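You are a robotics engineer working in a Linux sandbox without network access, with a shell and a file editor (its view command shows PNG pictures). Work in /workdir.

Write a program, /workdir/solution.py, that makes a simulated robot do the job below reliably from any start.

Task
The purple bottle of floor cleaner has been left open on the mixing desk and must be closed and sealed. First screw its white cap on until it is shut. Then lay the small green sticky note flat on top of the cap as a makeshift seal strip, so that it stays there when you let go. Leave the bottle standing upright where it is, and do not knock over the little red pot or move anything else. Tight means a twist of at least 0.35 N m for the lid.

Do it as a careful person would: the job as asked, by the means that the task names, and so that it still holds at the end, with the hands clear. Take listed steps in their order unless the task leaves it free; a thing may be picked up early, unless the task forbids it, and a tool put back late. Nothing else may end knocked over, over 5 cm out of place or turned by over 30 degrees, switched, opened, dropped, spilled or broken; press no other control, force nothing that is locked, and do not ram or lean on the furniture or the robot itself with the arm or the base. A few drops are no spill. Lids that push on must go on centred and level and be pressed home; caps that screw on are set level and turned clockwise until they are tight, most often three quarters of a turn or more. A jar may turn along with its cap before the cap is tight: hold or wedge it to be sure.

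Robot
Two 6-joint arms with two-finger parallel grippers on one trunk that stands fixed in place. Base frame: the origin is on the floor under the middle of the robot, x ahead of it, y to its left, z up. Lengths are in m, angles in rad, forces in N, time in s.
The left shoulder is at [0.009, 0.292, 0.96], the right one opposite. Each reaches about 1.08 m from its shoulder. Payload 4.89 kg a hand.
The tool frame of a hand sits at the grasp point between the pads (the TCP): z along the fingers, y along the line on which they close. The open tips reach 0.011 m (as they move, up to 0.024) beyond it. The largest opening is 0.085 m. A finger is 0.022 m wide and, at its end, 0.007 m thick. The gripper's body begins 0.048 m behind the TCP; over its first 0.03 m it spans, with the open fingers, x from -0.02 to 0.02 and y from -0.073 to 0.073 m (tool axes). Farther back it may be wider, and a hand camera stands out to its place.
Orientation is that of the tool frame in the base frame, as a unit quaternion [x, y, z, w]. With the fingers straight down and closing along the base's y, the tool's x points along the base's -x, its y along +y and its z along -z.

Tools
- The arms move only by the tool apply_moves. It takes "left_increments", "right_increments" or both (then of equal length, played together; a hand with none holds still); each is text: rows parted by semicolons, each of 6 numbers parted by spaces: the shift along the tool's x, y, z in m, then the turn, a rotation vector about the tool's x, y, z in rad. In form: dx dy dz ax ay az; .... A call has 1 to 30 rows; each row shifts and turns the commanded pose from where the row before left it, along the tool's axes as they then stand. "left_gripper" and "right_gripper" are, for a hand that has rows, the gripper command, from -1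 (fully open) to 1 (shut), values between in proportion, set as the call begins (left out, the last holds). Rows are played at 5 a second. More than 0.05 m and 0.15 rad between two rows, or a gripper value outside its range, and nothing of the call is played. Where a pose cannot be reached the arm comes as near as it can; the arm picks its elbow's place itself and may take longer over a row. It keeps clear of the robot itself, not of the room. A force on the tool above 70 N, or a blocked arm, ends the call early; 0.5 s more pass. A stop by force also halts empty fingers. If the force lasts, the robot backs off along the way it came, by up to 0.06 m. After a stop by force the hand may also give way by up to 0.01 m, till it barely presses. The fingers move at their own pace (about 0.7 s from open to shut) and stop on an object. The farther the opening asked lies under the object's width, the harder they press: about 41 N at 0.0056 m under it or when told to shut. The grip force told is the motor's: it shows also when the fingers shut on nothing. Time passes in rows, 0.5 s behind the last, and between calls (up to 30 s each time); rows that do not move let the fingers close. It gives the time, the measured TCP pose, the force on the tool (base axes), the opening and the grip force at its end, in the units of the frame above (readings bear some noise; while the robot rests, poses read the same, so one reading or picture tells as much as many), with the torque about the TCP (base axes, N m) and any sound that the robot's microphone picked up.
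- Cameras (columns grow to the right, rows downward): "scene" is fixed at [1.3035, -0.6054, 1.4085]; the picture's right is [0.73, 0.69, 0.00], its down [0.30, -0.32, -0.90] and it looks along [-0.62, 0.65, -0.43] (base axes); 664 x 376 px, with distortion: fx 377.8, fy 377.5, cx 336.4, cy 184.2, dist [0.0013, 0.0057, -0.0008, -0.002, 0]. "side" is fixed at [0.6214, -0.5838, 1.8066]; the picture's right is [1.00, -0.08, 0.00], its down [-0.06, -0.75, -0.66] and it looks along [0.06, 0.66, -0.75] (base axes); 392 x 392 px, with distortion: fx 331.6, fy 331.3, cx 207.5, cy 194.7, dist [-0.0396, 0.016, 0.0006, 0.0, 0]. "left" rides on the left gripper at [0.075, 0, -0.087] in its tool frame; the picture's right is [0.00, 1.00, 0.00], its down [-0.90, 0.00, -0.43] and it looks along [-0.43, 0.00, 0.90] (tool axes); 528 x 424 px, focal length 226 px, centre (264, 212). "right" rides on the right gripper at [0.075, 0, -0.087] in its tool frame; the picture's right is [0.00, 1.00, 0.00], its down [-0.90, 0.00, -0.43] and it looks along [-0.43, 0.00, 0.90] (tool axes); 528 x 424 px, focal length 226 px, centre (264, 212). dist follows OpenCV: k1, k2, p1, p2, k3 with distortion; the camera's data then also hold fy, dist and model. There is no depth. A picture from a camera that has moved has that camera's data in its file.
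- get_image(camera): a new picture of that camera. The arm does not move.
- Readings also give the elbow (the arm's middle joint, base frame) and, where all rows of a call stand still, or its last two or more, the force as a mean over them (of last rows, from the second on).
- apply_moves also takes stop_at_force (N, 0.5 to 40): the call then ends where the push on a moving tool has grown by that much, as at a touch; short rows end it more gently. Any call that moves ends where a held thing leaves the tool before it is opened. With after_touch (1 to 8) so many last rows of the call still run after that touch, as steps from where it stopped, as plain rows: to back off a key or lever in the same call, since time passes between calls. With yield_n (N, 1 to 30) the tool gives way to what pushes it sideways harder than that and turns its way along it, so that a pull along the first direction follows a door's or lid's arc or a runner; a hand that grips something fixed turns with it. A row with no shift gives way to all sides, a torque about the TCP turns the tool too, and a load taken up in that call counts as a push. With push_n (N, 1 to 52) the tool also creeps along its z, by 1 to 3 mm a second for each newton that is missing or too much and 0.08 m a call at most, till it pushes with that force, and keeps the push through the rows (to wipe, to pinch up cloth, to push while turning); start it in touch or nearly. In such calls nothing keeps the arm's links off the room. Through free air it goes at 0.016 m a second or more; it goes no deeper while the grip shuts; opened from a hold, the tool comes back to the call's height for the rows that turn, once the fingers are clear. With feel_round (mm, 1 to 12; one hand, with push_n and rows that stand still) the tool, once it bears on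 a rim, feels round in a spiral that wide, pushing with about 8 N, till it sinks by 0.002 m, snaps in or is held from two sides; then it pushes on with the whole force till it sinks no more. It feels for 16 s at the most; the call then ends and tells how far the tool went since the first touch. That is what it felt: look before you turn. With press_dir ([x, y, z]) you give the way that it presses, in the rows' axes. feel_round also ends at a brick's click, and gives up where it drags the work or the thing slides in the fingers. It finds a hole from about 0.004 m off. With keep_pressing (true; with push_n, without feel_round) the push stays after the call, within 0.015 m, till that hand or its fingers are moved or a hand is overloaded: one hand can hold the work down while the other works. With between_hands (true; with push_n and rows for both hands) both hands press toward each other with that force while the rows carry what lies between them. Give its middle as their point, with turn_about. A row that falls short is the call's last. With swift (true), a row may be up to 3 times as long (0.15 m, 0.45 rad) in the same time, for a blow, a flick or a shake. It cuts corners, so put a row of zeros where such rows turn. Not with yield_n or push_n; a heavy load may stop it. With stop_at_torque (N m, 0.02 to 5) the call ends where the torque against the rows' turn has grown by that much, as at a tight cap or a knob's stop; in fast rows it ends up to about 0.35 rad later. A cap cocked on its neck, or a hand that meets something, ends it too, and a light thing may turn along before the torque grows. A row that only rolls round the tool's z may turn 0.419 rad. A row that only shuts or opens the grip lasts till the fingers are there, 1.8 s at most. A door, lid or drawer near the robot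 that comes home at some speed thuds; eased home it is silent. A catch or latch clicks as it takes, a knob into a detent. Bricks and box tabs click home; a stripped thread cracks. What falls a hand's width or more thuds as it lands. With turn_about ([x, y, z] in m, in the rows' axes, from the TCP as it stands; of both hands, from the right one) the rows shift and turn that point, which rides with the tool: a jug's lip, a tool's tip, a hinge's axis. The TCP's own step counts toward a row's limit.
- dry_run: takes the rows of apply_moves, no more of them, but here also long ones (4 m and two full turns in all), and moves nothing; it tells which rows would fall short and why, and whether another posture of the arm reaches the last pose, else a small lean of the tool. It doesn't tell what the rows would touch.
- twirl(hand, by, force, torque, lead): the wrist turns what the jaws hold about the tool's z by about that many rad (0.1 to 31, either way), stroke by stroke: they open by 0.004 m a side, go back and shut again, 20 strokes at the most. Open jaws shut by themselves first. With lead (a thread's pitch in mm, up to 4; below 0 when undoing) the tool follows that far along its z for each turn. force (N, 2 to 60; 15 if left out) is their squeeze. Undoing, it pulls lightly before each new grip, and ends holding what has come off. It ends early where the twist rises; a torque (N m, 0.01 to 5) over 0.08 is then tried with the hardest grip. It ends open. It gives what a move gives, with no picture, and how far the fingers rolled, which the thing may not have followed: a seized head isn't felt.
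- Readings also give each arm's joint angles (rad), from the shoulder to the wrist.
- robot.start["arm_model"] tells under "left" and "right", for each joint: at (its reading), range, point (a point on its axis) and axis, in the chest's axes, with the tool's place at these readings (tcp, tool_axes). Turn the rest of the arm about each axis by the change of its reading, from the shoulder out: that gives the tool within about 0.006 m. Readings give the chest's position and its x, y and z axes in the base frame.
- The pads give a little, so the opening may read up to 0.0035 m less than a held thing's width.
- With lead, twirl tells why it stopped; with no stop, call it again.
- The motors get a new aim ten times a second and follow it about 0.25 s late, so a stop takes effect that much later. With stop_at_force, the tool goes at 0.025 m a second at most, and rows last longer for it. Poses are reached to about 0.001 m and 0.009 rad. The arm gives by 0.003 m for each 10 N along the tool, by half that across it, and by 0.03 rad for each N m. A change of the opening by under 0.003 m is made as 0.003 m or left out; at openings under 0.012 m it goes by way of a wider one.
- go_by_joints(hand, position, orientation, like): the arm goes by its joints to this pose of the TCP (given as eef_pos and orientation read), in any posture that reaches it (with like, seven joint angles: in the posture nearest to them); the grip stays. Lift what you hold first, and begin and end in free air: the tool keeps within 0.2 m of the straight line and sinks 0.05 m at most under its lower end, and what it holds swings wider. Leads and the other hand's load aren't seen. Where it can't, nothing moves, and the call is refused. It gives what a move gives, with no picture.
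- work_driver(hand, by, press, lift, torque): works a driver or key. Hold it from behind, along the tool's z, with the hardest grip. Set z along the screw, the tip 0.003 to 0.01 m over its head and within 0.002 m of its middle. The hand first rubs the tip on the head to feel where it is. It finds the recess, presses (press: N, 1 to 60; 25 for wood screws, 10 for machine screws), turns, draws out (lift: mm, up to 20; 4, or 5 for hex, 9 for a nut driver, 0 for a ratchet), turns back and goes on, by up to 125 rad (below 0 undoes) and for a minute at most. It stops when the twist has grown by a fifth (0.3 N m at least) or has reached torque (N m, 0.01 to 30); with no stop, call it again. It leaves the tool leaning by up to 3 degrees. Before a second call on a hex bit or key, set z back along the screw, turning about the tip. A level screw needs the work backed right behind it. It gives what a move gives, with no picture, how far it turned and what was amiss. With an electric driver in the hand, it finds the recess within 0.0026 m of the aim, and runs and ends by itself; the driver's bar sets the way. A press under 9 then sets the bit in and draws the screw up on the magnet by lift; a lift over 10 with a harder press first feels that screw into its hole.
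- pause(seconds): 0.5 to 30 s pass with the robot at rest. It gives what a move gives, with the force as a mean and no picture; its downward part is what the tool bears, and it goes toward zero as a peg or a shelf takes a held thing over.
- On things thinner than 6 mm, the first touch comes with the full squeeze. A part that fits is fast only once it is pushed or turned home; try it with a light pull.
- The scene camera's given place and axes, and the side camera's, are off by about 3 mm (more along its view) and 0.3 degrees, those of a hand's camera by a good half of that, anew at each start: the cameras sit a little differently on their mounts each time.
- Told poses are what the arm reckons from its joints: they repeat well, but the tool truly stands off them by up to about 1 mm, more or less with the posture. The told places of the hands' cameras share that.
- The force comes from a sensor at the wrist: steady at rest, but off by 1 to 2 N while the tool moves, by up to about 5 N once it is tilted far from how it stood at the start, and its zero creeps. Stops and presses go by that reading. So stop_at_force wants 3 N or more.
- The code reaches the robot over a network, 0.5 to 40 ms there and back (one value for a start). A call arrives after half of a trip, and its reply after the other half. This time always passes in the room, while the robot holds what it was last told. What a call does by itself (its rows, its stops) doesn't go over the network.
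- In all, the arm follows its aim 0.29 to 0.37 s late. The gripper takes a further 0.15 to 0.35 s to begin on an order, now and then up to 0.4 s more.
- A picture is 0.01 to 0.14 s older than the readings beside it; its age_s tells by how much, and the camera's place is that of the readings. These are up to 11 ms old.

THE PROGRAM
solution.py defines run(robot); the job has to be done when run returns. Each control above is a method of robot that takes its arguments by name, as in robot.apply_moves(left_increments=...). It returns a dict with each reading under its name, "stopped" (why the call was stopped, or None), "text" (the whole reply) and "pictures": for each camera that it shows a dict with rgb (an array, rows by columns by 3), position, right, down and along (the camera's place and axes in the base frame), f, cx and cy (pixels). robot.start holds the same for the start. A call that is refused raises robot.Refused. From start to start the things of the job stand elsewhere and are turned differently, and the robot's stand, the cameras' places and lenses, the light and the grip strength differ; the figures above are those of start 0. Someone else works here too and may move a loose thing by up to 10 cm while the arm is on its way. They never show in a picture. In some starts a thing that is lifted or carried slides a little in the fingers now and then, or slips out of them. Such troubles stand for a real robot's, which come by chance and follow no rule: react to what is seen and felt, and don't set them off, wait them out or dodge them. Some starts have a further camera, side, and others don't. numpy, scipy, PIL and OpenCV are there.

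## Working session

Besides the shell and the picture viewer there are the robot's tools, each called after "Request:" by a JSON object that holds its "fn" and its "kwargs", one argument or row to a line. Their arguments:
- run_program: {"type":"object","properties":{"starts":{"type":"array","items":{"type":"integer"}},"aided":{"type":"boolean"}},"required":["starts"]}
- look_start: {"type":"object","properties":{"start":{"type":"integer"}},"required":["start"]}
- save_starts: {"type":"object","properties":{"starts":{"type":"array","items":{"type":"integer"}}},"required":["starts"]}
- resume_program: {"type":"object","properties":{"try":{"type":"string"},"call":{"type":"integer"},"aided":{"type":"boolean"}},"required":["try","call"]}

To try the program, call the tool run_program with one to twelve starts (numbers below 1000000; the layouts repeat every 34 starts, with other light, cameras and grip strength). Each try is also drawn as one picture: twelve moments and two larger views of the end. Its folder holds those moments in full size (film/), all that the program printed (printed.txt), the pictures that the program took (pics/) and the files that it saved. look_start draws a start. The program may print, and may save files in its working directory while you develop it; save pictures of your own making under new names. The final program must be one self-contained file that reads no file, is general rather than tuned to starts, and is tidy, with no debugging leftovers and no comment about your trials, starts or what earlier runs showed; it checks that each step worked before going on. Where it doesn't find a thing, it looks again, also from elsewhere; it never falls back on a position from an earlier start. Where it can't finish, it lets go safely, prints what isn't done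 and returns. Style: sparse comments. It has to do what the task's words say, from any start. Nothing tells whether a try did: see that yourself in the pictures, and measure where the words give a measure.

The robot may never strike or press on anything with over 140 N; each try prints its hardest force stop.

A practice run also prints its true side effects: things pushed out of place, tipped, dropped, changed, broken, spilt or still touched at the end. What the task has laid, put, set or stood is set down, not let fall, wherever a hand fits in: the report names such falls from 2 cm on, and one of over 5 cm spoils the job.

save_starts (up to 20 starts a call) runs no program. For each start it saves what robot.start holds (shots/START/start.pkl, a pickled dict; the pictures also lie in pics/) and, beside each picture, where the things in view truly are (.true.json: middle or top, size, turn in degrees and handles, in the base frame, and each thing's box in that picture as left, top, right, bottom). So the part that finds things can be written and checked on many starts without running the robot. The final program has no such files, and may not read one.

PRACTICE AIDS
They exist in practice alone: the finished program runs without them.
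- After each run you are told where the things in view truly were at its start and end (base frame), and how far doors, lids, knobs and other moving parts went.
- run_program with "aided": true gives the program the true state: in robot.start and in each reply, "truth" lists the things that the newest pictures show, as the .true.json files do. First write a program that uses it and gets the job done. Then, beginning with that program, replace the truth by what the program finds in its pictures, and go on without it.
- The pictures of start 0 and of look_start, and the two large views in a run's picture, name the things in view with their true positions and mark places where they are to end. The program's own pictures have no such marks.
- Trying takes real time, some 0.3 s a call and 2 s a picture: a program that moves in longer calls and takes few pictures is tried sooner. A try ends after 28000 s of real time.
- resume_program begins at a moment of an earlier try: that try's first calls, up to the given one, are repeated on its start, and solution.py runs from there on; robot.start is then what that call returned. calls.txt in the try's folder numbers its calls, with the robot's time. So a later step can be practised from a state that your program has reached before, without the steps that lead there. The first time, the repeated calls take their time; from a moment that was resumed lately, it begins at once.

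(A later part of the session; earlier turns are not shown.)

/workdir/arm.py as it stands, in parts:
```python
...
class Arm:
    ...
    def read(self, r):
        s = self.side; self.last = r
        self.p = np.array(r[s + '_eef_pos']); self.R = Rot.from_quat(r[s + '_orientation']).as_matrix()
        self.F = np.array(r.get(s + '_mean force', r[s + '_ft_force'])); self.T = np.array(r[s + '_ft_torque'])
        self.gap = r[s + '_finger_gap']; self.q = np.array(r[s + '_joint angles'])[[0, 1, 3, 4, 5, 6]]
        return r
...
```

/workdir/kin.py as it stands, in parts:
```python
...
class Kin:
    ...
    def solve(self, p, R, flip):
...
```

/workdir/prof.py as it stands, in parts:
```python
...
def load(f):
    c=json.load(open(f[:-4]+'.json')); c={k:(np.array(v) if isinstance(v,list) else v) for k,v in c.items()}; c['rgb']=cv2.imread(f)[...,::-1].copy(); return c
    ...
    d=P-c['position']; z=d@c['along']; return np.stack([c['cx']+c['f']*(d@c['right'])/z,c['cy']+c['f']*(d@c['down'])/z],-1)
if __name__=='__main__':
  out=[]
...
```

View /workdir/v/s.png

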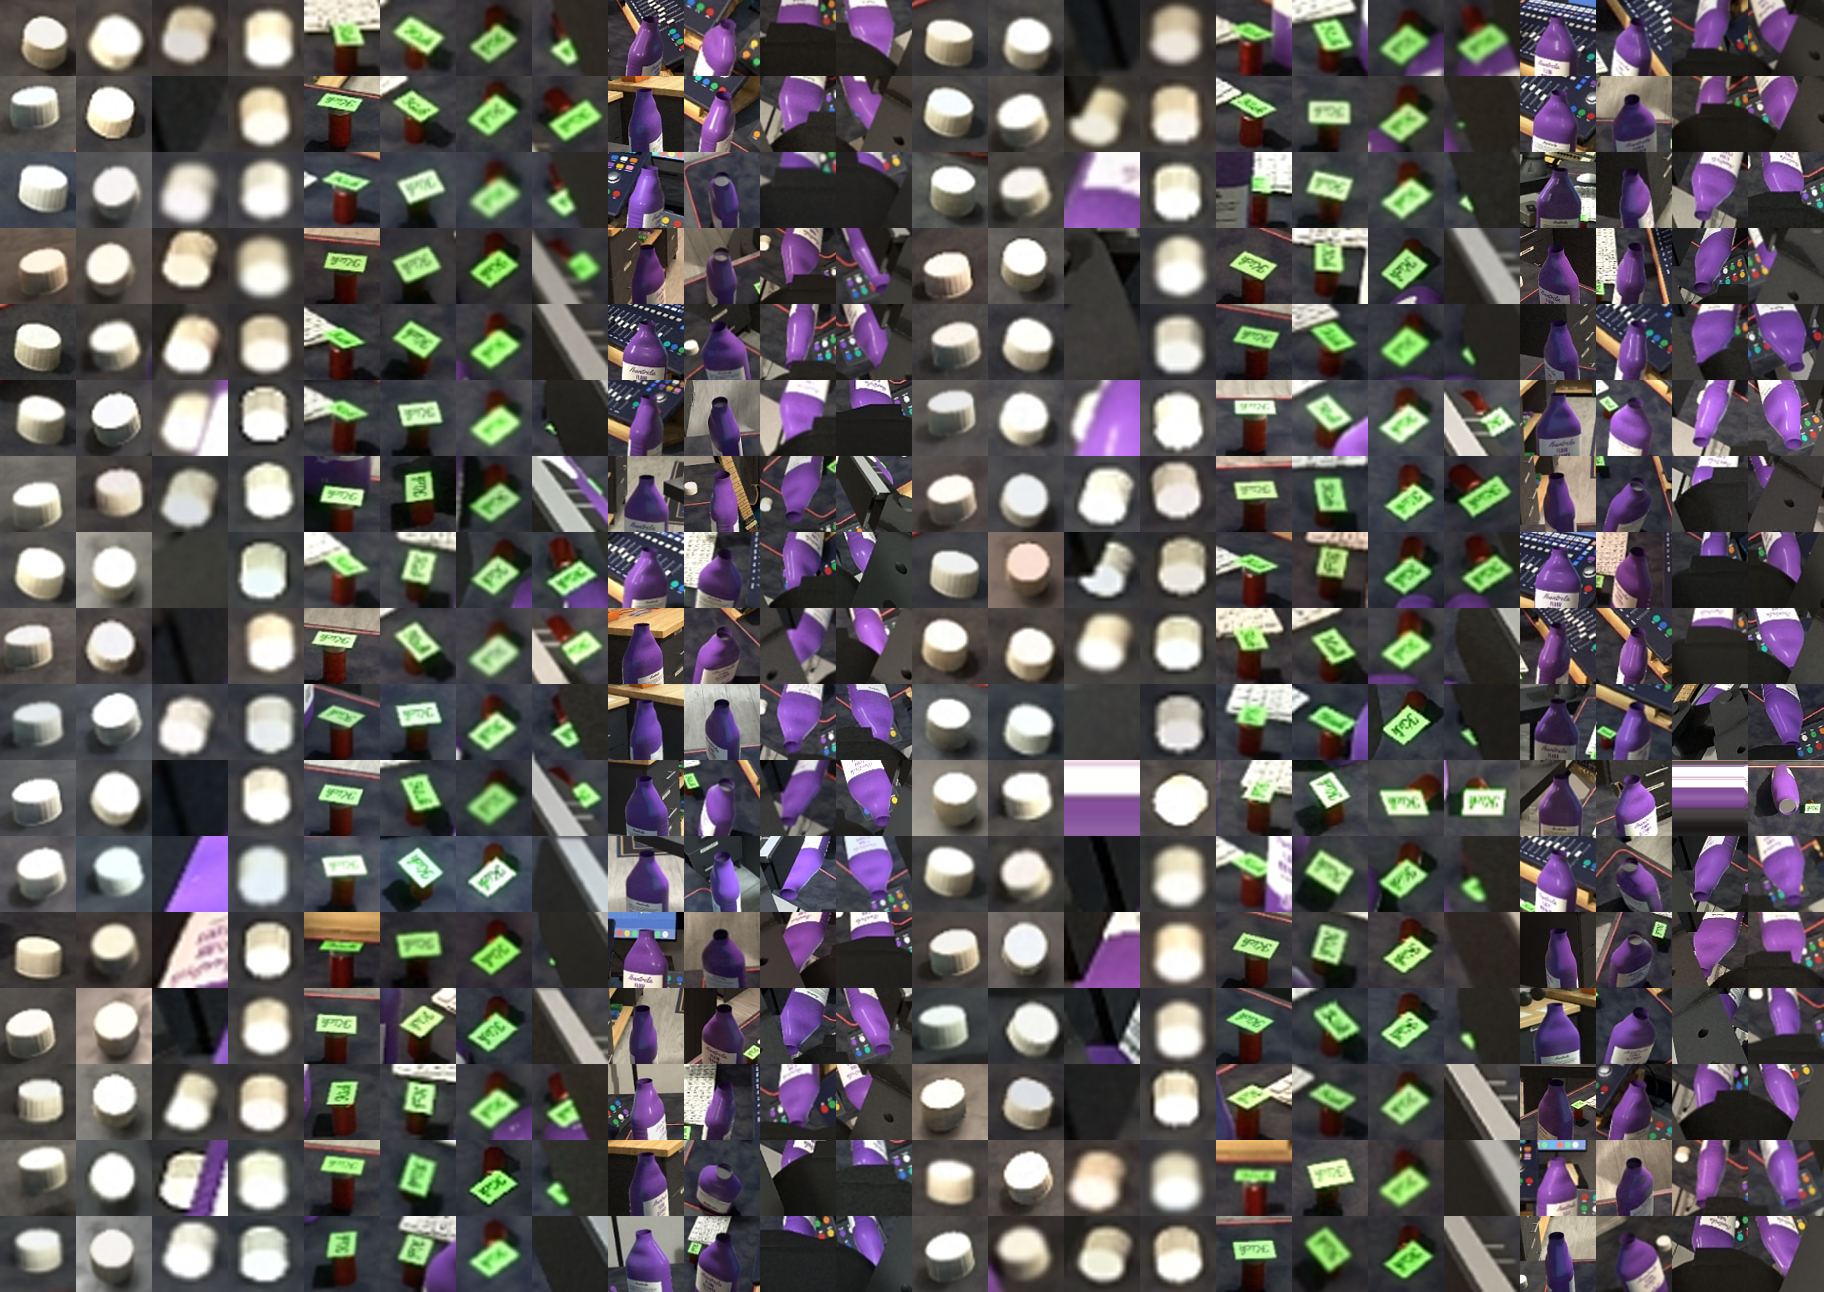

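```bash
mkdir -p /workdir/src; cd /workdir/src; cat > 1_head.py <<'E'
"""Screws the cap onto the floor cleaner, then lays the sticky note on top of the cap.

The left hand steadies the bottle while the right one fetches the cap and screws it on.
The right hand then steadies the pot while the left one peels the note off, and pins
the note on the cap while the left one lets go.
"""
from collections import namedtuple

import cv2
import numpy as np
from scipy.spatial.transform import Rotation

UP = np.array([0.0, 0.0, 1.0])
rad = np.radians

CAP_RADIUS, CAP_HEIGHT = 0.02, 0.024
NECK_RADIUS, BOTTLE_RADIUS, BOTTLE_HEIGHT = 0.017, 0.05, 0.233
NOTE_LENGTH, NOTE_WIDTH = 0.046, 0.03
POT_RADIUS, POT_HEIGHT = 0.0135, 0.05
FINGERTIP = 0.024
TIGHT, TIGHT_ENOUGH = 0.55, 0.43


class Setback(Exception):
    """A step did not work out."""


# Geometry

def unit(v):
    return np.asarray(v, float) / np.linalg.norm(v)


def level(heading):
    return np.array([np.cos(heading), np.sin(heading), 0.0])


def bearing(v):
    return np.arctan2(v[1], v[0])


def wrap(angle):
    return (angle + np.pi) % (2 * np.pi) - np.pi


def cross(a, b):
    return np.array([a[1] * b[2] - a[2] * b[1], a[2] * b[0] - a[0] * b[2], a[0] * b[1] - a[1] * b[0]])


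def turn(axis, angle):
    x, y, z = axis
    k = np.array([[0, -z, y], [z, 0, -x], [-y, x, 0]])
    return np.eye(3) + np.sin(angle) * k + (1 - np.cos(angle)) * k @ k


def angle_about(axis, a, b):
    return np.arctan2(axis @ cross(a, b), a @ b - (a @ axis) * (b @ axis))


def aim(heading, dip, roll=0.0):
    """Tool axes for fingers along heading, dip below level. Unrolled, the camera is on top."""
    z = level(heading) * np.cos(dip) - UP * np.sin(dip)
    y = level(heading - np.pi / 2)
    return np.column_stack([cross(y, z), y, z]) @ turn(UP, roll)


def rings(*sections, n=48):
    around = np.array([level(a) for a in np.arange(n) * 2 * np.pi / n])
    return np.vstack([around * radius + UP * height for radius, height in sections])


def grid(middle, span, step):
    axes = [m + np.arange(-round(s / step), round(s / step) + 1) * step for m, s in zip(middle, span)]
    return np.stack(np.meshgrid(*axes), -1).reshape(-1, 3).astype(np.float32)


E
cat > 2_vision.py <<'E'
# Vision

def white(r, g, b):
    return np.minimum(np.minimum(r, g), b) / 255


def purple(r, g, b):
    return np.clip((np.minimum(r, b) - g - 3) / (g + 30) / 0.25, 0, 1)


def green(r, g, b):
    return np.clip((g - np.maximum(r, b) - 4) / 16, 0, 1)


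# hull: corners of the shape; core: points inside it; halo: a distance from the origin that is outside it.
Thing = namedtuple('Thing', 'name colour hull core halo')
CAP = Thing('cap', white, rings((CAP_RADIUS, -0.0115), (CAP_RADIUS, 0.0105), (0.0185, 0.012)),
            rings((0.014, -0.006), (0.014, 0.009), n=6), 0.031)
NECK = Thing('bottle', purple, rings((NECK_RADIUS, -0.012), (NECK_RADIUS, 0.0)),
             rings((0.012, -0.004), (0.014, -0.025), (0.016, -0.06), n=6), 0.026)
NOTE = Thing('note', green, np.array([[x * NOTE_LENGTH / 2, y * NOTE_WIDTH / 2, 0] for x in (-1, 1) for y in (-1, 1)]),
             rings((0.005, 0.0), (0.012, 0.0), n=6), 0.034)


class View:
    def __init__(self, picture):
        self.rgb = np.asarray(picture['rgb'], np.float32)
        self.at = np.array(picture['position'])
        self.axes = np.array([picture[k] for k in ('right', 'down', 'along')])
        self.f = np.array([picture['f'], picture.get('fy', picture['f'])])
        self.centre = np.array([picture['cx'], picture['cy']]) - 0.5
        self.dist = picture.get('dist')
        self.maps = {}

    def depth(self, points):
        return np.maximum((points - self.at) @ self.axes[2], 1e-3)

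    def project(self, points):
        xy = np.clip((points - self.at) @ self.axes[:2].T / self.depth(points)[..., None], -1.6, 1.6)
        if self.dist is not None:
            k1, k2, p1, p2, k3 = self.dist
            x, y = xy[..., 0], xy[..., 1]
            r2 = x * x + y * y
            bulge = np.maximum(1 + r2 * (k1 + r2 * (k2 + r2 * k3)), 0.7)
            xy = np.stack([x * bulge + 2 * p1 * x * y + p2 * (r2 + 2 * x * x),
                           y * bulge + 2 * p2 * x * y + p1 * (r2 + 2 * y * y)], -1)
        return xy * self.f + self.centre

    def sample(self, pixels, colour=None):
        if colour and colour not in self.maps:
            self.maps[colour] = colour(*cv2.split(self.rgb))
        image = self.maps[colour] if colour else self.rgb
        parts = [cv2.remap(image, pixels[i:i + 30000].astype(np.float32), None, cv2.INTER_LINEAR)
                 for i in range(0, len(pixels), 30000)]
        return np.concatenate(parts)

    def contrast(self, thing, places):
        """How well the thing would stand out from its surroundings at each place."""
        inside = self.sample(self.project(places[:, None] + thing.core), thing.colour)
        halo = rings((thing.halo, 0), n=16)[:, :2] * self.f / self.depth(places)[:, None, None]
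        outside = self.sample(self.project(places)[:, None] + halo, thing.colour)
        return np.maximum(inside.mean(1) - outside.mean(1) - 0.5 * (inside.std(1) + outside.std(1)), 0)

    def outline(self, thing, pose, n=80):
        """Points of the thing that lie on its outline, and the outward normals in the picture."""
        pixels = self.project(posed(thing.hull, pose))
        order = cv2.convexHull(pixels.astype(np.float32), returnPoints=False).ravel()
        order = np.r_[order, order[0]]
        sides = np.diff(pixels[order], axis=0)
        lengths = np.linalg.norm(sides, axis=1)
        run = np.r_[0, np.cumsum(lengths)]
        at = (np.arange(n) + 0.5) / n * run[-1]
        points = np.column_stack([np.interp(at, run, c) for c in thing.hull[order].T])
        side = np.searchsorted(run, at) - 1
        normals = sides[side, ::-1] * [1, -1] / lengths[side, None]
        free = points[:, 2] > thing.hull[0, 2] + 1e-4 if thing is NECK else np.ones(n, bool)
        return points[free], normals[free]

    def edges(self, thing, pixels, normals, reach):
        """Offset and strength of the best edge along each normal."""
        offsets = np.arange(-reach - 2.5, reach + 2.6, 0.25)
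        lines = pixels[:, None] + normals[:, None] * offsets[:, None]
        rgb, colour = self.sample(lines), self.sample(lines, thing.colour)
        slope = np.linalg.norm(rgb[:, 14:-6] - rgb[:, 6:-14], axis=2) / 255
        offsets = offsets[10:-10]
        strength = slope * np.maximum(colour[:, :-20] - colour[:, 20:], 0)
        best = np.argmax(strength * (1 - 0.5 * (offsets / reach) ** 2), axis=1)
        weights = (np.abs(offsets - offsets[best, None]) < 1.3) * slope ** 4 + 1e-12
        return (weights * offsets).sum(1) / weights.sum(1), strength[np.arange(len(best)), best]


def posed(points, pose):
    return points @ turn(UP, pose[3]).T + pose[:3]


def search(views, thing, places, seen_by=1):
    """The place where the thing stands out best, and its contrast in each view."""
    votes = sum(view.sample(view.project(places[:, None] + thing.core[::6].mean(0)), thing.colour)[:, 0] > 0.35
                for view in views)
    places = places[votes >= seen_by]
    if not len(places):
        return None, np.zeros(len(views))
    contrasts = np.array([view.contrast(thing, places) for view in views])
    scores = np.sqrt(contrasts).sum(0)
    best = np.argmax(scores)
    peak = (scores > 0.97 * scores[best]) & (np.linalg.norm(places - places[best], axis=1) < 0.02)
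    return places[peak if peak.any() else [best]].mean(0).astype(float), contrasts[:, best]


def fit(views, thing, guess, height_sd=0.01):
    """Fits the outline; gives x, y, z, yaw and the share of the last view's outline that lies on an edge."""
    pose = np.array(guess, float)
    stiffness = np.diag(1 / np.array([0.02, 0.02, height_sd, 0.5]) ** 2)
    for reach in (8, 6, 4, 3, 2, 2, 2):
        lhs, rhs = stiffness.copy(), stiffness @ (guess - pose)
        for view in views:
            points, normals = view.outline(thing, pose)
            pixels = view.project(posed(points, pose))
            offsets, strength = view.edges(thing, pixels, normals, reach)
            slopes = np.column_stack([((view.project(posed(points, pose + d)) - pixels) * normals).sum(1) / 1e-4
                                      for d in np.eye(4) * 1e-4])
            clear = np.clip(strength / 0.04, 0, 1)
            weights = clear / (1 + (3 * offsets / reach) ** 2) / 2
            lhs += slopes.T @ (slopes * weights[:, None])
            rhs += slopes.T @ (offsets * weights)
        pose += np.linalg.solve(lhs, rhs)
    return pose, np.mean(clear * (np.abs(offsets) < 1))


E
cd ..; cat > tv1.py <<'E'
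import pickle,time,sys
exec(open('src/1_head.py').read()+open('src/2_vision.py').read())
np.set_printoptions(precision=1,suppress=True,linewidth=200)
rng=np.random.default_rng(0)
for run in ['022_start30','022_start2','016_start2','022_start27','016_start0']:
    log=pickle.load(open(f'runs/{run}/log.pkl','rb')); print(run); seen=0
    for i,e in enumerate(log[:13]):
        tag=e[0]; thing,name,dz=(NECK,'cleaner bottle',0.109) if 'neck' in tag else (CAP,'lid',0)
        t=[t for t in e[2] if t['name']==name]
        if not t or tag=='cap on' and seen>1: continue
        seen+=tag=='cap on'
        p=np.array(t[0]['centre'])+UP*dz
        for vs in [[e]]+([[log[i-1],e]] if 'near' in tag else []):
            views=[View(x[1]) for x in vs]
            g,c=search(views,thing,grid(p+rng.uniform(-1,1,3)*[.03,.03,.003],(.06,.06,.009),.003))
            pose,q=fit(views,thing,np.r_[g,0])
            print('  %-10s'%tag,len(vs),'coarse',(g-p)*1000,'%.2f'%c[-1],'fit',(pose[:3]-p)*1000,'tool',e[4].T@(pose[:3]-p)*1000,'q %.2f'%q)
E
python tv1.py
```

```text
022_start30
  neck far   1 coarse [ 42.4 -42.   -0.4] 0.65 fit [ 16.1 -17.5  -0.6] tool [-6.2 -2.8 22.8] q 0.90
  neck near  1 coarse [  4.7 -15.    5.5] 0.50 fit [ 16.1 -18.6   5.8] tool [-12.7  -3.6  21.5] q 0.91
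  neck near  2 coarse [ 10.9 -14.7   0.3] 0.42 fit [-0.8 -1.   0.4] tool [-0.4 -1.2 -0. ] q 0.79
  cap far    1 coarse [ 3.2 10.  -7.9] 0.75 fit [-0.9 -0.  -2.5] tool [-2.4 -0.7  0.8] q 0.98
  cap near   1 coarse [ 1.4  6.  -4.3] 0.77 fit [-0.3  0.9 -4.1] tool [-3.3 -0.7  2.5] q 0.96
  cap near   2 coarse [ 1.5  6.8 -4.6] 0.79 fit [-0.4  0.7 -3.7] tool [-3.1 -0.7  2.1] q 0.96
  cap held   1 coarse [  6.    4.4 -10.3] 0.72 fit [  6.2   9.9 -21.3] tool [-13.4  -0.1  20.3] q 0.54
  neck far   1 coarse [ 1.5 17.  -5.9] 0.59 fit [-1.6  0.7 -2.1] tool [-1.7 -1.7  1.3] q 0.86
  neck near  1 coarse [-2.1 12.5 -4.5] 0.50 fit [-1.7  2.4 -3.3] tool [-1.9 -2.2  3.3] q 0.93
  neck near  2 coarse [ 1.9 12.6 -4.3] 0.40 fit [-1.7  1.1 -2.3] tool [-1.6 -1.9  1.7] q 0.77
  cap on     1 coarse [-0.6  4.5 -5.4] 0.77 fit [-0.3  4.4 -8.8] tool [-5.8 -1.2  7.8] q 0.65
  cap on h1  1 coarse [ 2.7  2.1 -4.6] 0.79 fit [ 0.9  1.9 -4.8] tool [-3.4 -1.1  3.8] q 0.70
  cap on     1 coarse [-0.7  2.7 -2.8] 0.79 fit [ 0.2  4.  -9.3] tool [-6.4 -0.7  7.9] q 0.61
022_start2
  neck far   1 coarse [-19.    9.4   4.9] 0.62 fit [ 2.  -1.4  0.7] tool [-1.3 -0.2  2.1] q 0.87
  neck near  1 coarse [ 28.2 -22.1   6.8] 0.57 fit [ 25.2 -16.4   7.5] tool [-16.   -1.7  26.4] q 0.94
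  neck near  2 coarse [-2.8 -2.1  3. ] 0.51 fit [-0.8 -2.3  0.7] tool [-0.8 -2.4  0.2] q 0.75
  cap far    1 coarse [ 7.8  4.5 -2.6] 0.72 fit [ 2.6  0.5 -0.7] tool [0.6 0.5 2.6] q 1.00
  cap near   1 coarse [ 8.8  4.5 -5.2] 0.73 fit [ 3.2  1.3 -2.2] tool [-0.4  0.1  4.1] q 1.00
  cap near   2 coarse [ 8.3  4.3 -3.8] 0.72 fit [ 3.   1.  -1.7] tool [-0.   0.3  3.6] q 0.96
  cap held   1 coarse [ 5.8  1.3 -2.7] 0.68 fit [  9.4   3.6 -12.8] tool [-6.6  0.4 14.9] q 0.57
  neck far   1 coarse [-20.7 -24.1   6.5] 0.47 fit [-20.8 -24.1   2.9] tool [-12.3   0.6 -29.4] q 0.30
  neck near  1 coarse [14.8 16.9 -7. ] 0.47 fit [ 4.1  5.5 -2.5] tool [ 1.  -0.5  7.2] q 0.96
  neck near  2 coarse [15.  17.5 -6.8] 0.51 fit [11.1 12.1 -9.7] tool [-0.7  0.3 19.1] q 0.76
  cap on     1 coarse [ 4.1  4.3 -3. ] 0.76 fit [ 2.5  3.2 -3.2] tool [-1.  -0.3  5.1] q 0.72
  cap on h1  1 coarse [ 7.4  1.8 -5. ] 0.73 fit [ 4.3  2.8 -5.5] tool [-2.5 -0.2  7. ] q 0.62
  cap on     1 coarse [ 3.7  4.2 -3. ] 0.75 fit [ 2.   2.6 -3.2] tool [-1.3 -0.3  4.4] q 0.94
016_start2
  neck far   1 coarse [-13.4   5.5   4. ] 0.62 fit [13.8 -9.2 -0.9] tool [-3.9 -1.1 16.1] q 0.72
  neck near  1 coarse [ 18.8 -15.2   8.7] 0.63 fit [ 21.2 -13.9   5.4] tool [-12.6  -1.6  22.7] q 0.93
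  neck near  2 coarse [-3.6 -0.9  4.3] 0.57 fit [-2.1 -0.9  0.5] tool [-0.1 -1.9 -1.5] q 0.88
  cap far    1 coarse [ 7.5  3.9 -2.8] 0.71 fit [ 2.3  0.4 -0.8] tool [0.3 0.6 2.4] q 1.00
  cap near   1 coarse [ 8.8  4.3 -5.6] 0.74 fit [ 3.1  1.5 -2.3] tool [-0.4 -0.1  4.1] q 1.00
  cap near   2 coarse [ 7.5  3.8 -2.9] 0.74 fit [ 3.   1.2 -1.9] tool [-0.2  0.1  3.8] q 0.95
  cap held   1 coarse [2.7 2.4 2.3] 0.73 fit [  7.9   3.3 -11.3] tool [-5.9  0.  12.8] q 0.62
  neck far   1 coarse [ -9.7 -10.2   7.4] 0.41 fit [0.9 1.3 0.5] tool [ 1.1 -0.2  1.2] q 0.84
  neck near  1 coarse [-9.5 -7.6 -1.4] 0.33 fit [-10.2 -11.4   2.3] tool [ -5.2   0.1 -14.5] q 0.16
  neck near  2 coarse [-12.7 -12.4   7.1] 0.33 fit [1.2 0.7 0.1] tool [0.7 0.4 1.1] q 0.92Traceback (most recent call last):
  File "/workdir/tv1.py", line 16, in <module>
    pose,q=fit(views,thing,np.r_[g,0])
           ~~~^^^^^^^^^^^^^^^^^^^^^^^^
  File "<string>", line 191, in fit
TypeError: unsupported operand type(s) for -: 'NoneType' and 'float'
```

```bash
cd /workdir; cat > ov.py <<'E'
import pickle,time,sys
exec(open('src/1_head.py').read()+open('src/2_vision.py').read())
np.set_printoptions(precision=1,suppress=True,linewidth=200)
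def overlay(view,thing,pose,size=480,txt='',reach=3):
    pts,nr=view.outline(thing,pose); px=view.project(posed(pts,pose)); off,st=view.edges(thing,px,nr,reach)
    c=(px.min(0)+px.max(0))/2; n=int((px.max(0)-px.min(0)).max()*1.25+10); k=size/n
    M=np.array([[k,0,size/2-k*c[0]],[0,k,size/2-k*c[1]]])
    im=cv2.warpAffine(view.rgb[...,::-1].astype(np.uint8),M,(size,size),flags=cv2.INTER_CUBIC)
    for p,q,s in zip(px,px+nr*off[:,None],st):
        cv2.circle(im,tuple(int(v) for v in M@[*p,1]),1,(0,255,255),-1)
        cv2.circle(im,tuple(int(v) for v in M@[*q,1]),2,(0,0,255) if s>0.04 else (255,128,0),-1)
    cv2.putText(im,txt,(4,14),0,0.45,(0,255,0),1)
    return im
def save(L,cols):
    while len(L)%cols: L.append(L[0]*0)
    cv2.imwrite('v/s.png',np.vstack([np.hstack(L[i:i+cols]) for i in range(0,len(L),cols)]))
if __name__=='__main__':
  L=[]
  for run in ['022_start30','022_start2','016_start0']:
    log=pickle.load(open(f'runs/{run}/log.pkl','rb'))
    for i in (1,3,4,7):
        e=log[i]; tag=e[0]; thing,name,dz=(NECK,'cleaner bottle',0.109) if 'neck' in tag else (CAP,'lid',0)
        p=np.array([t for t in e[2] if t['name']==name][0]['centre'])+UP*dz
        pose,q=fit([View(x[1]) for x in ([log[0],e] if i==1 else [e])],thing,np.r_[p,0],0.0001)
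        L.append(overlay(View(e[1]),thing,pose,txt=f'{tag} {(pose[:3]-p)*1000}'))
  save(L,4)
E
python ov.py
```

```text
(no output)
```

View /workdir/v/s.png

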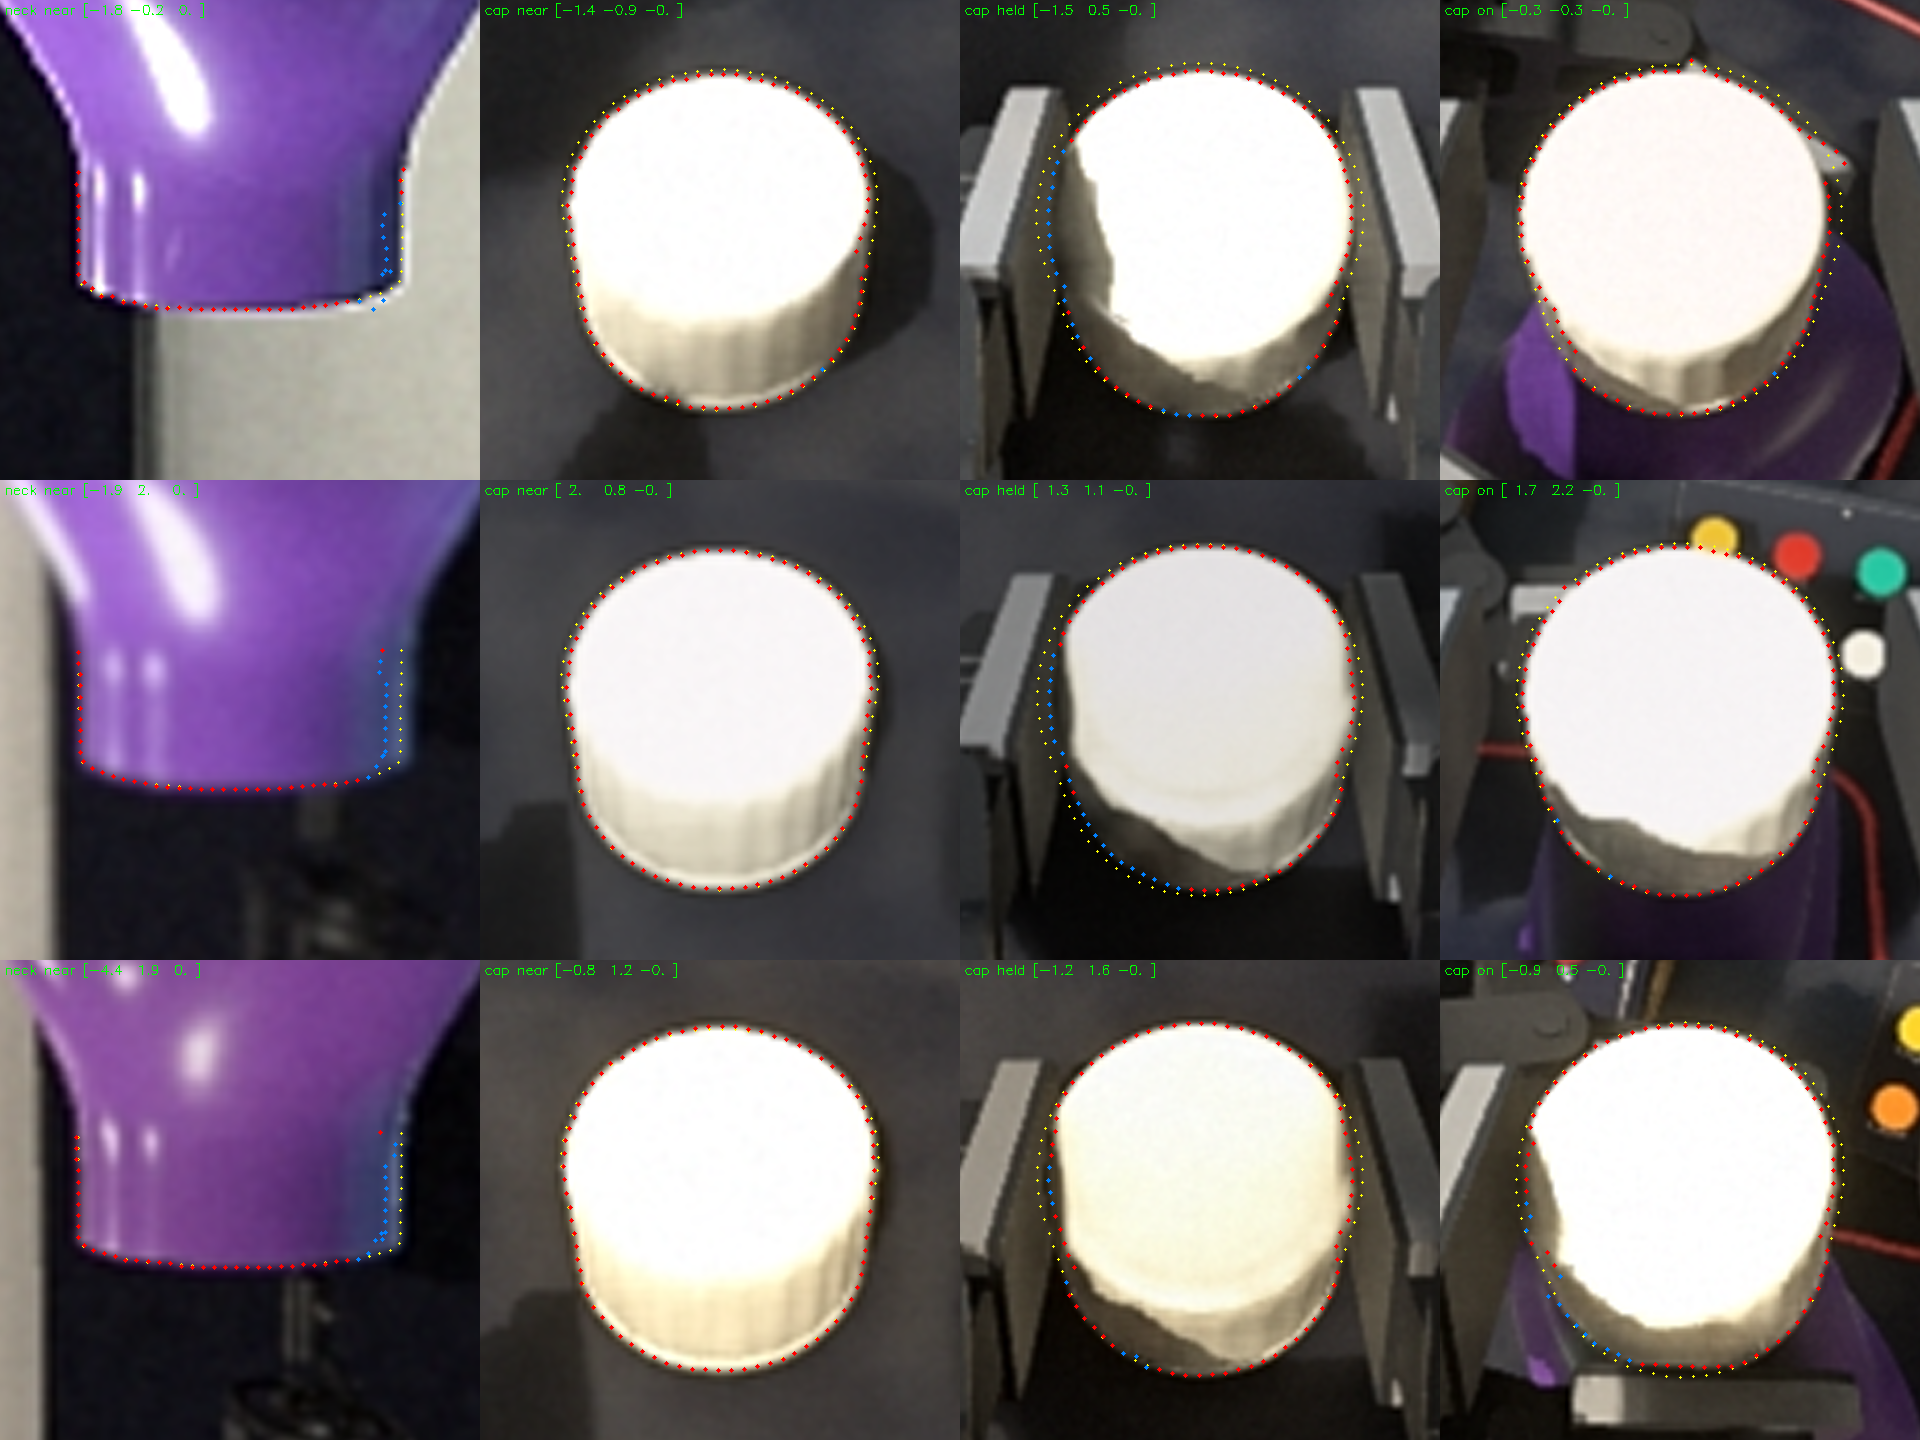

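```bash
cd /workdir; python - <<'E'
s=open('src/2_vision.py').read()
a=s.index("    def edges"); b=s.index("def posed")
s=s[:a]+'''    def edges(self, thing, pixels, normals, reach):
        """Offset and strength of the best edge along each normal that has the thing's colour behind it."""
        offsets = np.arange(-reach, reach + 0.1, 0.25)

        def profile(shift, colour=None):
            return self.sample(pixels[:, None] + normals[:, None] * (offsets[:, None] + shift), colour)

        inner, outer = profile(-1), profile(1)
        slope = np.linalg.norm(inner - outer, axis=2)
        behind = np.max([profile(-d, thing.colour) for d in (2, 4, 6)], axis=0) - profile(2.5, thing.colour)
        strength = slope / (np.linalg.norm(inner + outer, axis=2) + 120) * np.clip(behind / 0.15, 0, 1)
        best = np.argmax(strength * (1 - 0.6 * (offsets / reach) ** 2), axis=1)
        weights = (np.abs(offsets - offsets[best, None]) < 1.6) * slope ** 4 + 1e-9
        return (weights * offsets).sum(1) / weights.sum(1), strength[np.arange(len(best)), best]


'''+s[b:]
s=s.replace("rings((CAP_RADIUS, -0.0115), (CAP_RADIUS, 0.0105), (0.0185, 0.012))","rings((CAP_RADIUS, -0.0115), (0.0193, 0.0105), (0.0183, 0.012))")
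s=s.replace("strength / 0.04","strength / 0.15").replace("** 2) / 2\n","** 2) / 8\n").replace("(8, 6, 4, 3, 2, 2, 2)","(9, 7, 5, 4, 3, 3, 2.5, 2.5)")
open('src/2_vision.py','w').write(s)
s=open('ov.py').read().replace('s>0.04','s>0.12'); open('ov.py','w').write(s)
E
cat > tv1.py <<'E'
from ov import *
rng=np.random.default_rng(0); L=[]
for run in ['022_start30','022_start2','022_start27','016_start0']:
    log=pickle.load(open(f'runs/{run}/log.pkl','rb')); print(run); seen=0
    for i,e in enumerate(log[:13]):
        tag=e[0]; thing,name,dz=(NECK,'cleaner bottle',0.109) if 'neck' in tag else (CAP,'lid',0)
        t=[t for t in e[2] if t['name']==name]
        if not t or tag=='cap on' and seen>1: continue
        seen+=tag=='cap on'
        p=np.array(t[0]['centre'])+UP*dz
        o=''
        for vs,sd in [([e],0.02),([e],0.001)]+([([log[i-1],e],0.02)] if 'near' in tag else []):
            views=[View(x[1]) for x in vs]
            g,c=search(views,thing,grid(p+rng.uniform(-1,1,3)*[.03,.03,0],(.06,.06,0),.002))
            if g is None: continue
            pose,q=fit(views,thing,np.r_[g,0],sd)
            M=np.array([unit(np.r_[e[4][:2,2],0]),cross(UP,unit(np.r_[e[4][:2,2],0])),UP])
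            if not o: o+='%-18s %.2f'%(M@(g-p)*1000,c[-1])
            o+=' | %-18s %.2f'%(M@(pose[:3]-p)*1000,q)
            if sd<0.01 and (thing is NECK or 'held' in tag): L.append(overlay(views[-1],thing,pose,380,tag))
        print('  %-10s'%tag,o)
save(L,5)
E
python tv1.py
```

```text
022_start30
  neck far   [57.9 -4.2  0. ]   0.65 | [44.4 -2.  -1.5]   0.54 | [11.5 -0.8 -0.1]   0.78
  neck near  [-18.1  -1.4   0. ] 0.44 | [-1.3 -1.4  0. ]   0.92 | [-1.1 -1.4  0. ]   0.92 | [ 0.1 -1.3  0.4]   0.93
  cap far    [ 3.   2.4 -0. ]   0.72 | [-2.3  0.8  0.2]   1.00 | [-2.1  0.8  0. ]   1.00
  cap near   [ 3.   1.3 -0. ]   0.76 | [-0.4  0.7 -2. ]   1.00 | [-1.3  0.8 -0.5]   1.00 | [-0.6  0.7 -1.7]   1.00
  cap held   [ 2.7 -0.6 -0. ]   0.66 | [ 0.5  1.3 -2.5]   0.75 | [-0.2  1.3 -0.9]   0.73
  neck far   [7.4 0.4 0. ]      0.54 | [ 7.8  1.3 -1.5]   0.30 | [6.8 1.5 0. ]      0.44
  neck near  [5.7 3.6 0. ]      0.46 | [ 5.1  2.  -1.1]   0.38 | [ 4.3  1.9 -0. ]   0.51 | [ 5.8  1.9 -2. ]   0.41
  cap on     [ 2.7  1.4 -0. ]   0.77 | [ 0.3  1.1 -1.9]   0.93 | [-0.1  1.  -0.7]   0.83
  cap on h1  [ 2.1  0.  -0. ]   0.79 | [ 0.3  1.  -1.3]   1.00 | [ 0.   1.  -0.6]   0.99
  cap on     [ 1.4  1.3 -0. ]   0.79 | [ 0.2  0.6 -2.7]   0.92 | [-0.3  0.6 -0.9]   0.81
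022_start2
  neck far   [ 3.4 -3.9 -0. ]   0.55 | [-39.2  -1.9   2.6] 0.65 | [-0.  -6.9  0.2]   0.47
  neck near  [14.4 -6.   0. ]   0.52 | [-20.2  -0.2  -3.9] 0.88 | [-4.5 -1.4 -0.2]   0.64 | [-1.7  1.2  0.5]   0.91
  cap far    [5.9 1.3 0. ]      0.71 | [ 0.8 -0.5  1.7]   1.00 | [ 2.1 -0.5  0.1]   1.00
  cap near   [6.4 0.6 0. ]      0.72 | [ 2.5 -0.1 -0.2]   1.00 | [ 2.4 -0.1 -0.1]   1.00 | [ 2.2 -0.2  0.1]   1.00
  cap held   [ 4.9  0.4 -0. ]   0.67 | [ 2.8 -0.1 -1.3]   0.80 | [ 2.5 -0.2 -0.5]   0.76
  neck far   [-23.4   0.    0. ] 0.41 | [-33.7  -0.7   2.2] 0.33 | [-30.3  -0.8   0.1] 0.31
  neck near  [14.8  0.1 -0. ]   0.43 | [ 7.   0.5 -2.6]   0.82 | [ 3.5  0.5 -0.1]   0.83 | [14.6 -0.1 -8.3]   0.72
  cap on     [ 4.7 -0.1  0. ]   0.74 | [ 3.1  0.3 -0.5]   0.98 | [ 3.   0.3 -0.2]   0.97
  cap on h1  [ 5.1 -2.3  0. ]   0.72 | [ 2.8 -0.  -1.2]   0.95 | [ 2.6 -0.  -0.5]   0.96
  cap on     [ 4.4  0.5 -0. ]   0.73 | [ 2.6  0.3 -0.9]   1.00 | [ 2.4  0.3 -0.4]   1.00
022_start27
  neck far   [28.6 -0.8 -0. ]   0.58 | [ 7.1  2.3 -0.7]   0.98 | [ 3.   2.3 -0.4]   0.97
  neck near  [-6.1  0.1 -0. ]   0.55 | [ 0.6  2.5 -0.1]   0.97 | [ 0.7  2.5 -0. ]   0.96 | [-0.7  2.4 -0.4]   0.96
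  cap far    [ 4.6  1.4 -0. ]   0.63 | [ 1.6 -0.8 -1. ]   1.00 | [ 0.9 -0.8 -0.1]   1.00
  cap near   [ 5.3  1.  -0. ]   0.66 | [ 3.  -1.  -2.5]   1.00 | [ 1.8 -1.  -0.6]   1.00 | [ 2.9 -0.9 -2.3]   1.00
  cap held   [ 5.4 -1.3 -0. ]   0.66 | [ 3.2 -0.3 -3. ]   0.88 | [ 2.5 -0.2 -1.1]   0.79
  cap far    [ 5.3  0.6 -0. ]   0.65 | [ 2.3 -1.2 -1.6]   1.00 | [ 1.1 -1.2 -0.1]   1.00
  cap near   [ 7.   0.1 -0. ]   0.64 | [ 3.1 -0.9 -2.1]   1.00 | [ 2.2 -0.9 -0.5]   1.00 | [ 3.1 -1.  -2.2]   1.00
  cap held   [ 5.6 -1.  -0. ]   0.65 | [ 4.  -0.5 -3.3]   0.86 | [ 3.3 -0.5 -1.1]   0.74
  neck far   [-27.5  -5.2   0. ] 0.46 | [-41.6  -2.    4.9] 0.51 | [-33.5  -1.9   0.1] 0.39
  neck near  [22.7 -2.9  0. ]   0.31 | [26.3 -4.3  7.1]   0.14 | [ 5.5 -1.6 -0.1]   0.49 | [ 6.3 -1.6 -1.6]   0.48
  cap on     [ 4.8 -1.5 -0. ]   0.69 | [ 3.5 -1.5 -2.6]   0.96 | [ 2.9 -1.5 -0.9]   0.85
  cap on h1  [ 2.6 -1.7  0. ]   0.73 | [ 3.5 -0.8 -2.7]   0.98 | [ 2.8 -0.7 -1. ]   0.90
  cap on     [ 4.6 -1.4 -0. ]   0.72 | [ 3.4 -1.8 -2.7]   0.95 | [ 2.8 -1.8 -0.9]   0.80
016_start0
  neck far   [27.9 -3.2 -0. ]   0.56 | [ 3.5  0.4 -0. ]   0.86 | [ 5.   0.4 -0.1]   0.86
  neck near  [ 7.4 -5.7 -0. ]   0.53 | [-23.2  -2.2  -3.3] 0.86 | [-5.  -0.5  0. ]   0.94 | [-2.9 -0.1  0.4]   0.94
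  cap far    [4.3 2.7 0. ]      0.70 | [-3.3  1.4  4.3]   1.00 | [-0.1  1.5  0.3]   1.00
  cap near   [4.6 2.2 0. ]      0.74 | [-1.2  1.4  2. ]   1.00 | [-0.3  1.4  0.5]   1.00 | [-1.4  1.5  2.3]   1.00
  cap held   [ 4.  3. -0.]      0.65 | [ 4.1  1.6 -5.5]   0.50 | [-0.3  2.1  0.5]   0.83
  neck far   [-5.2 -2.9  0. ]   0.40 | [-3.   1.2  3.4]   0.85 | [3.3 0.9 0.2]      0.82
  neck near  [-14.1   2.4   0. ] 0.23 | [-19.7   1.1   1.8] 0.24 | [-15.8   1.5   0. ] 0.16 | [-4.7  0.6  4.4]   0.27
  cap on     [4.3 3.6 0. ]      0.72 | [  9.    1.6 -12.4] 0.59 | [ 0.5  1.2 -0.2]   0.84
  cap on h1  [2.4 1.5 0. ]      0.68 | [ 1.3  1.3 -1.9]   0.70 | [ 0.3  1.3 -0.3]   0.65
  cap done   [-0.1  1.3 -0. ]   0.71 | [-3.1  1.6  4. ]   0.79 | [0.4 1.9 0.1]      0.80
  cap side   [-12.2  -1.1  -0. ] 0.32 | [ 1.9 -0.2  1.9]   0.61 | [-2.7 -0.4 -0. ]   0.70
```

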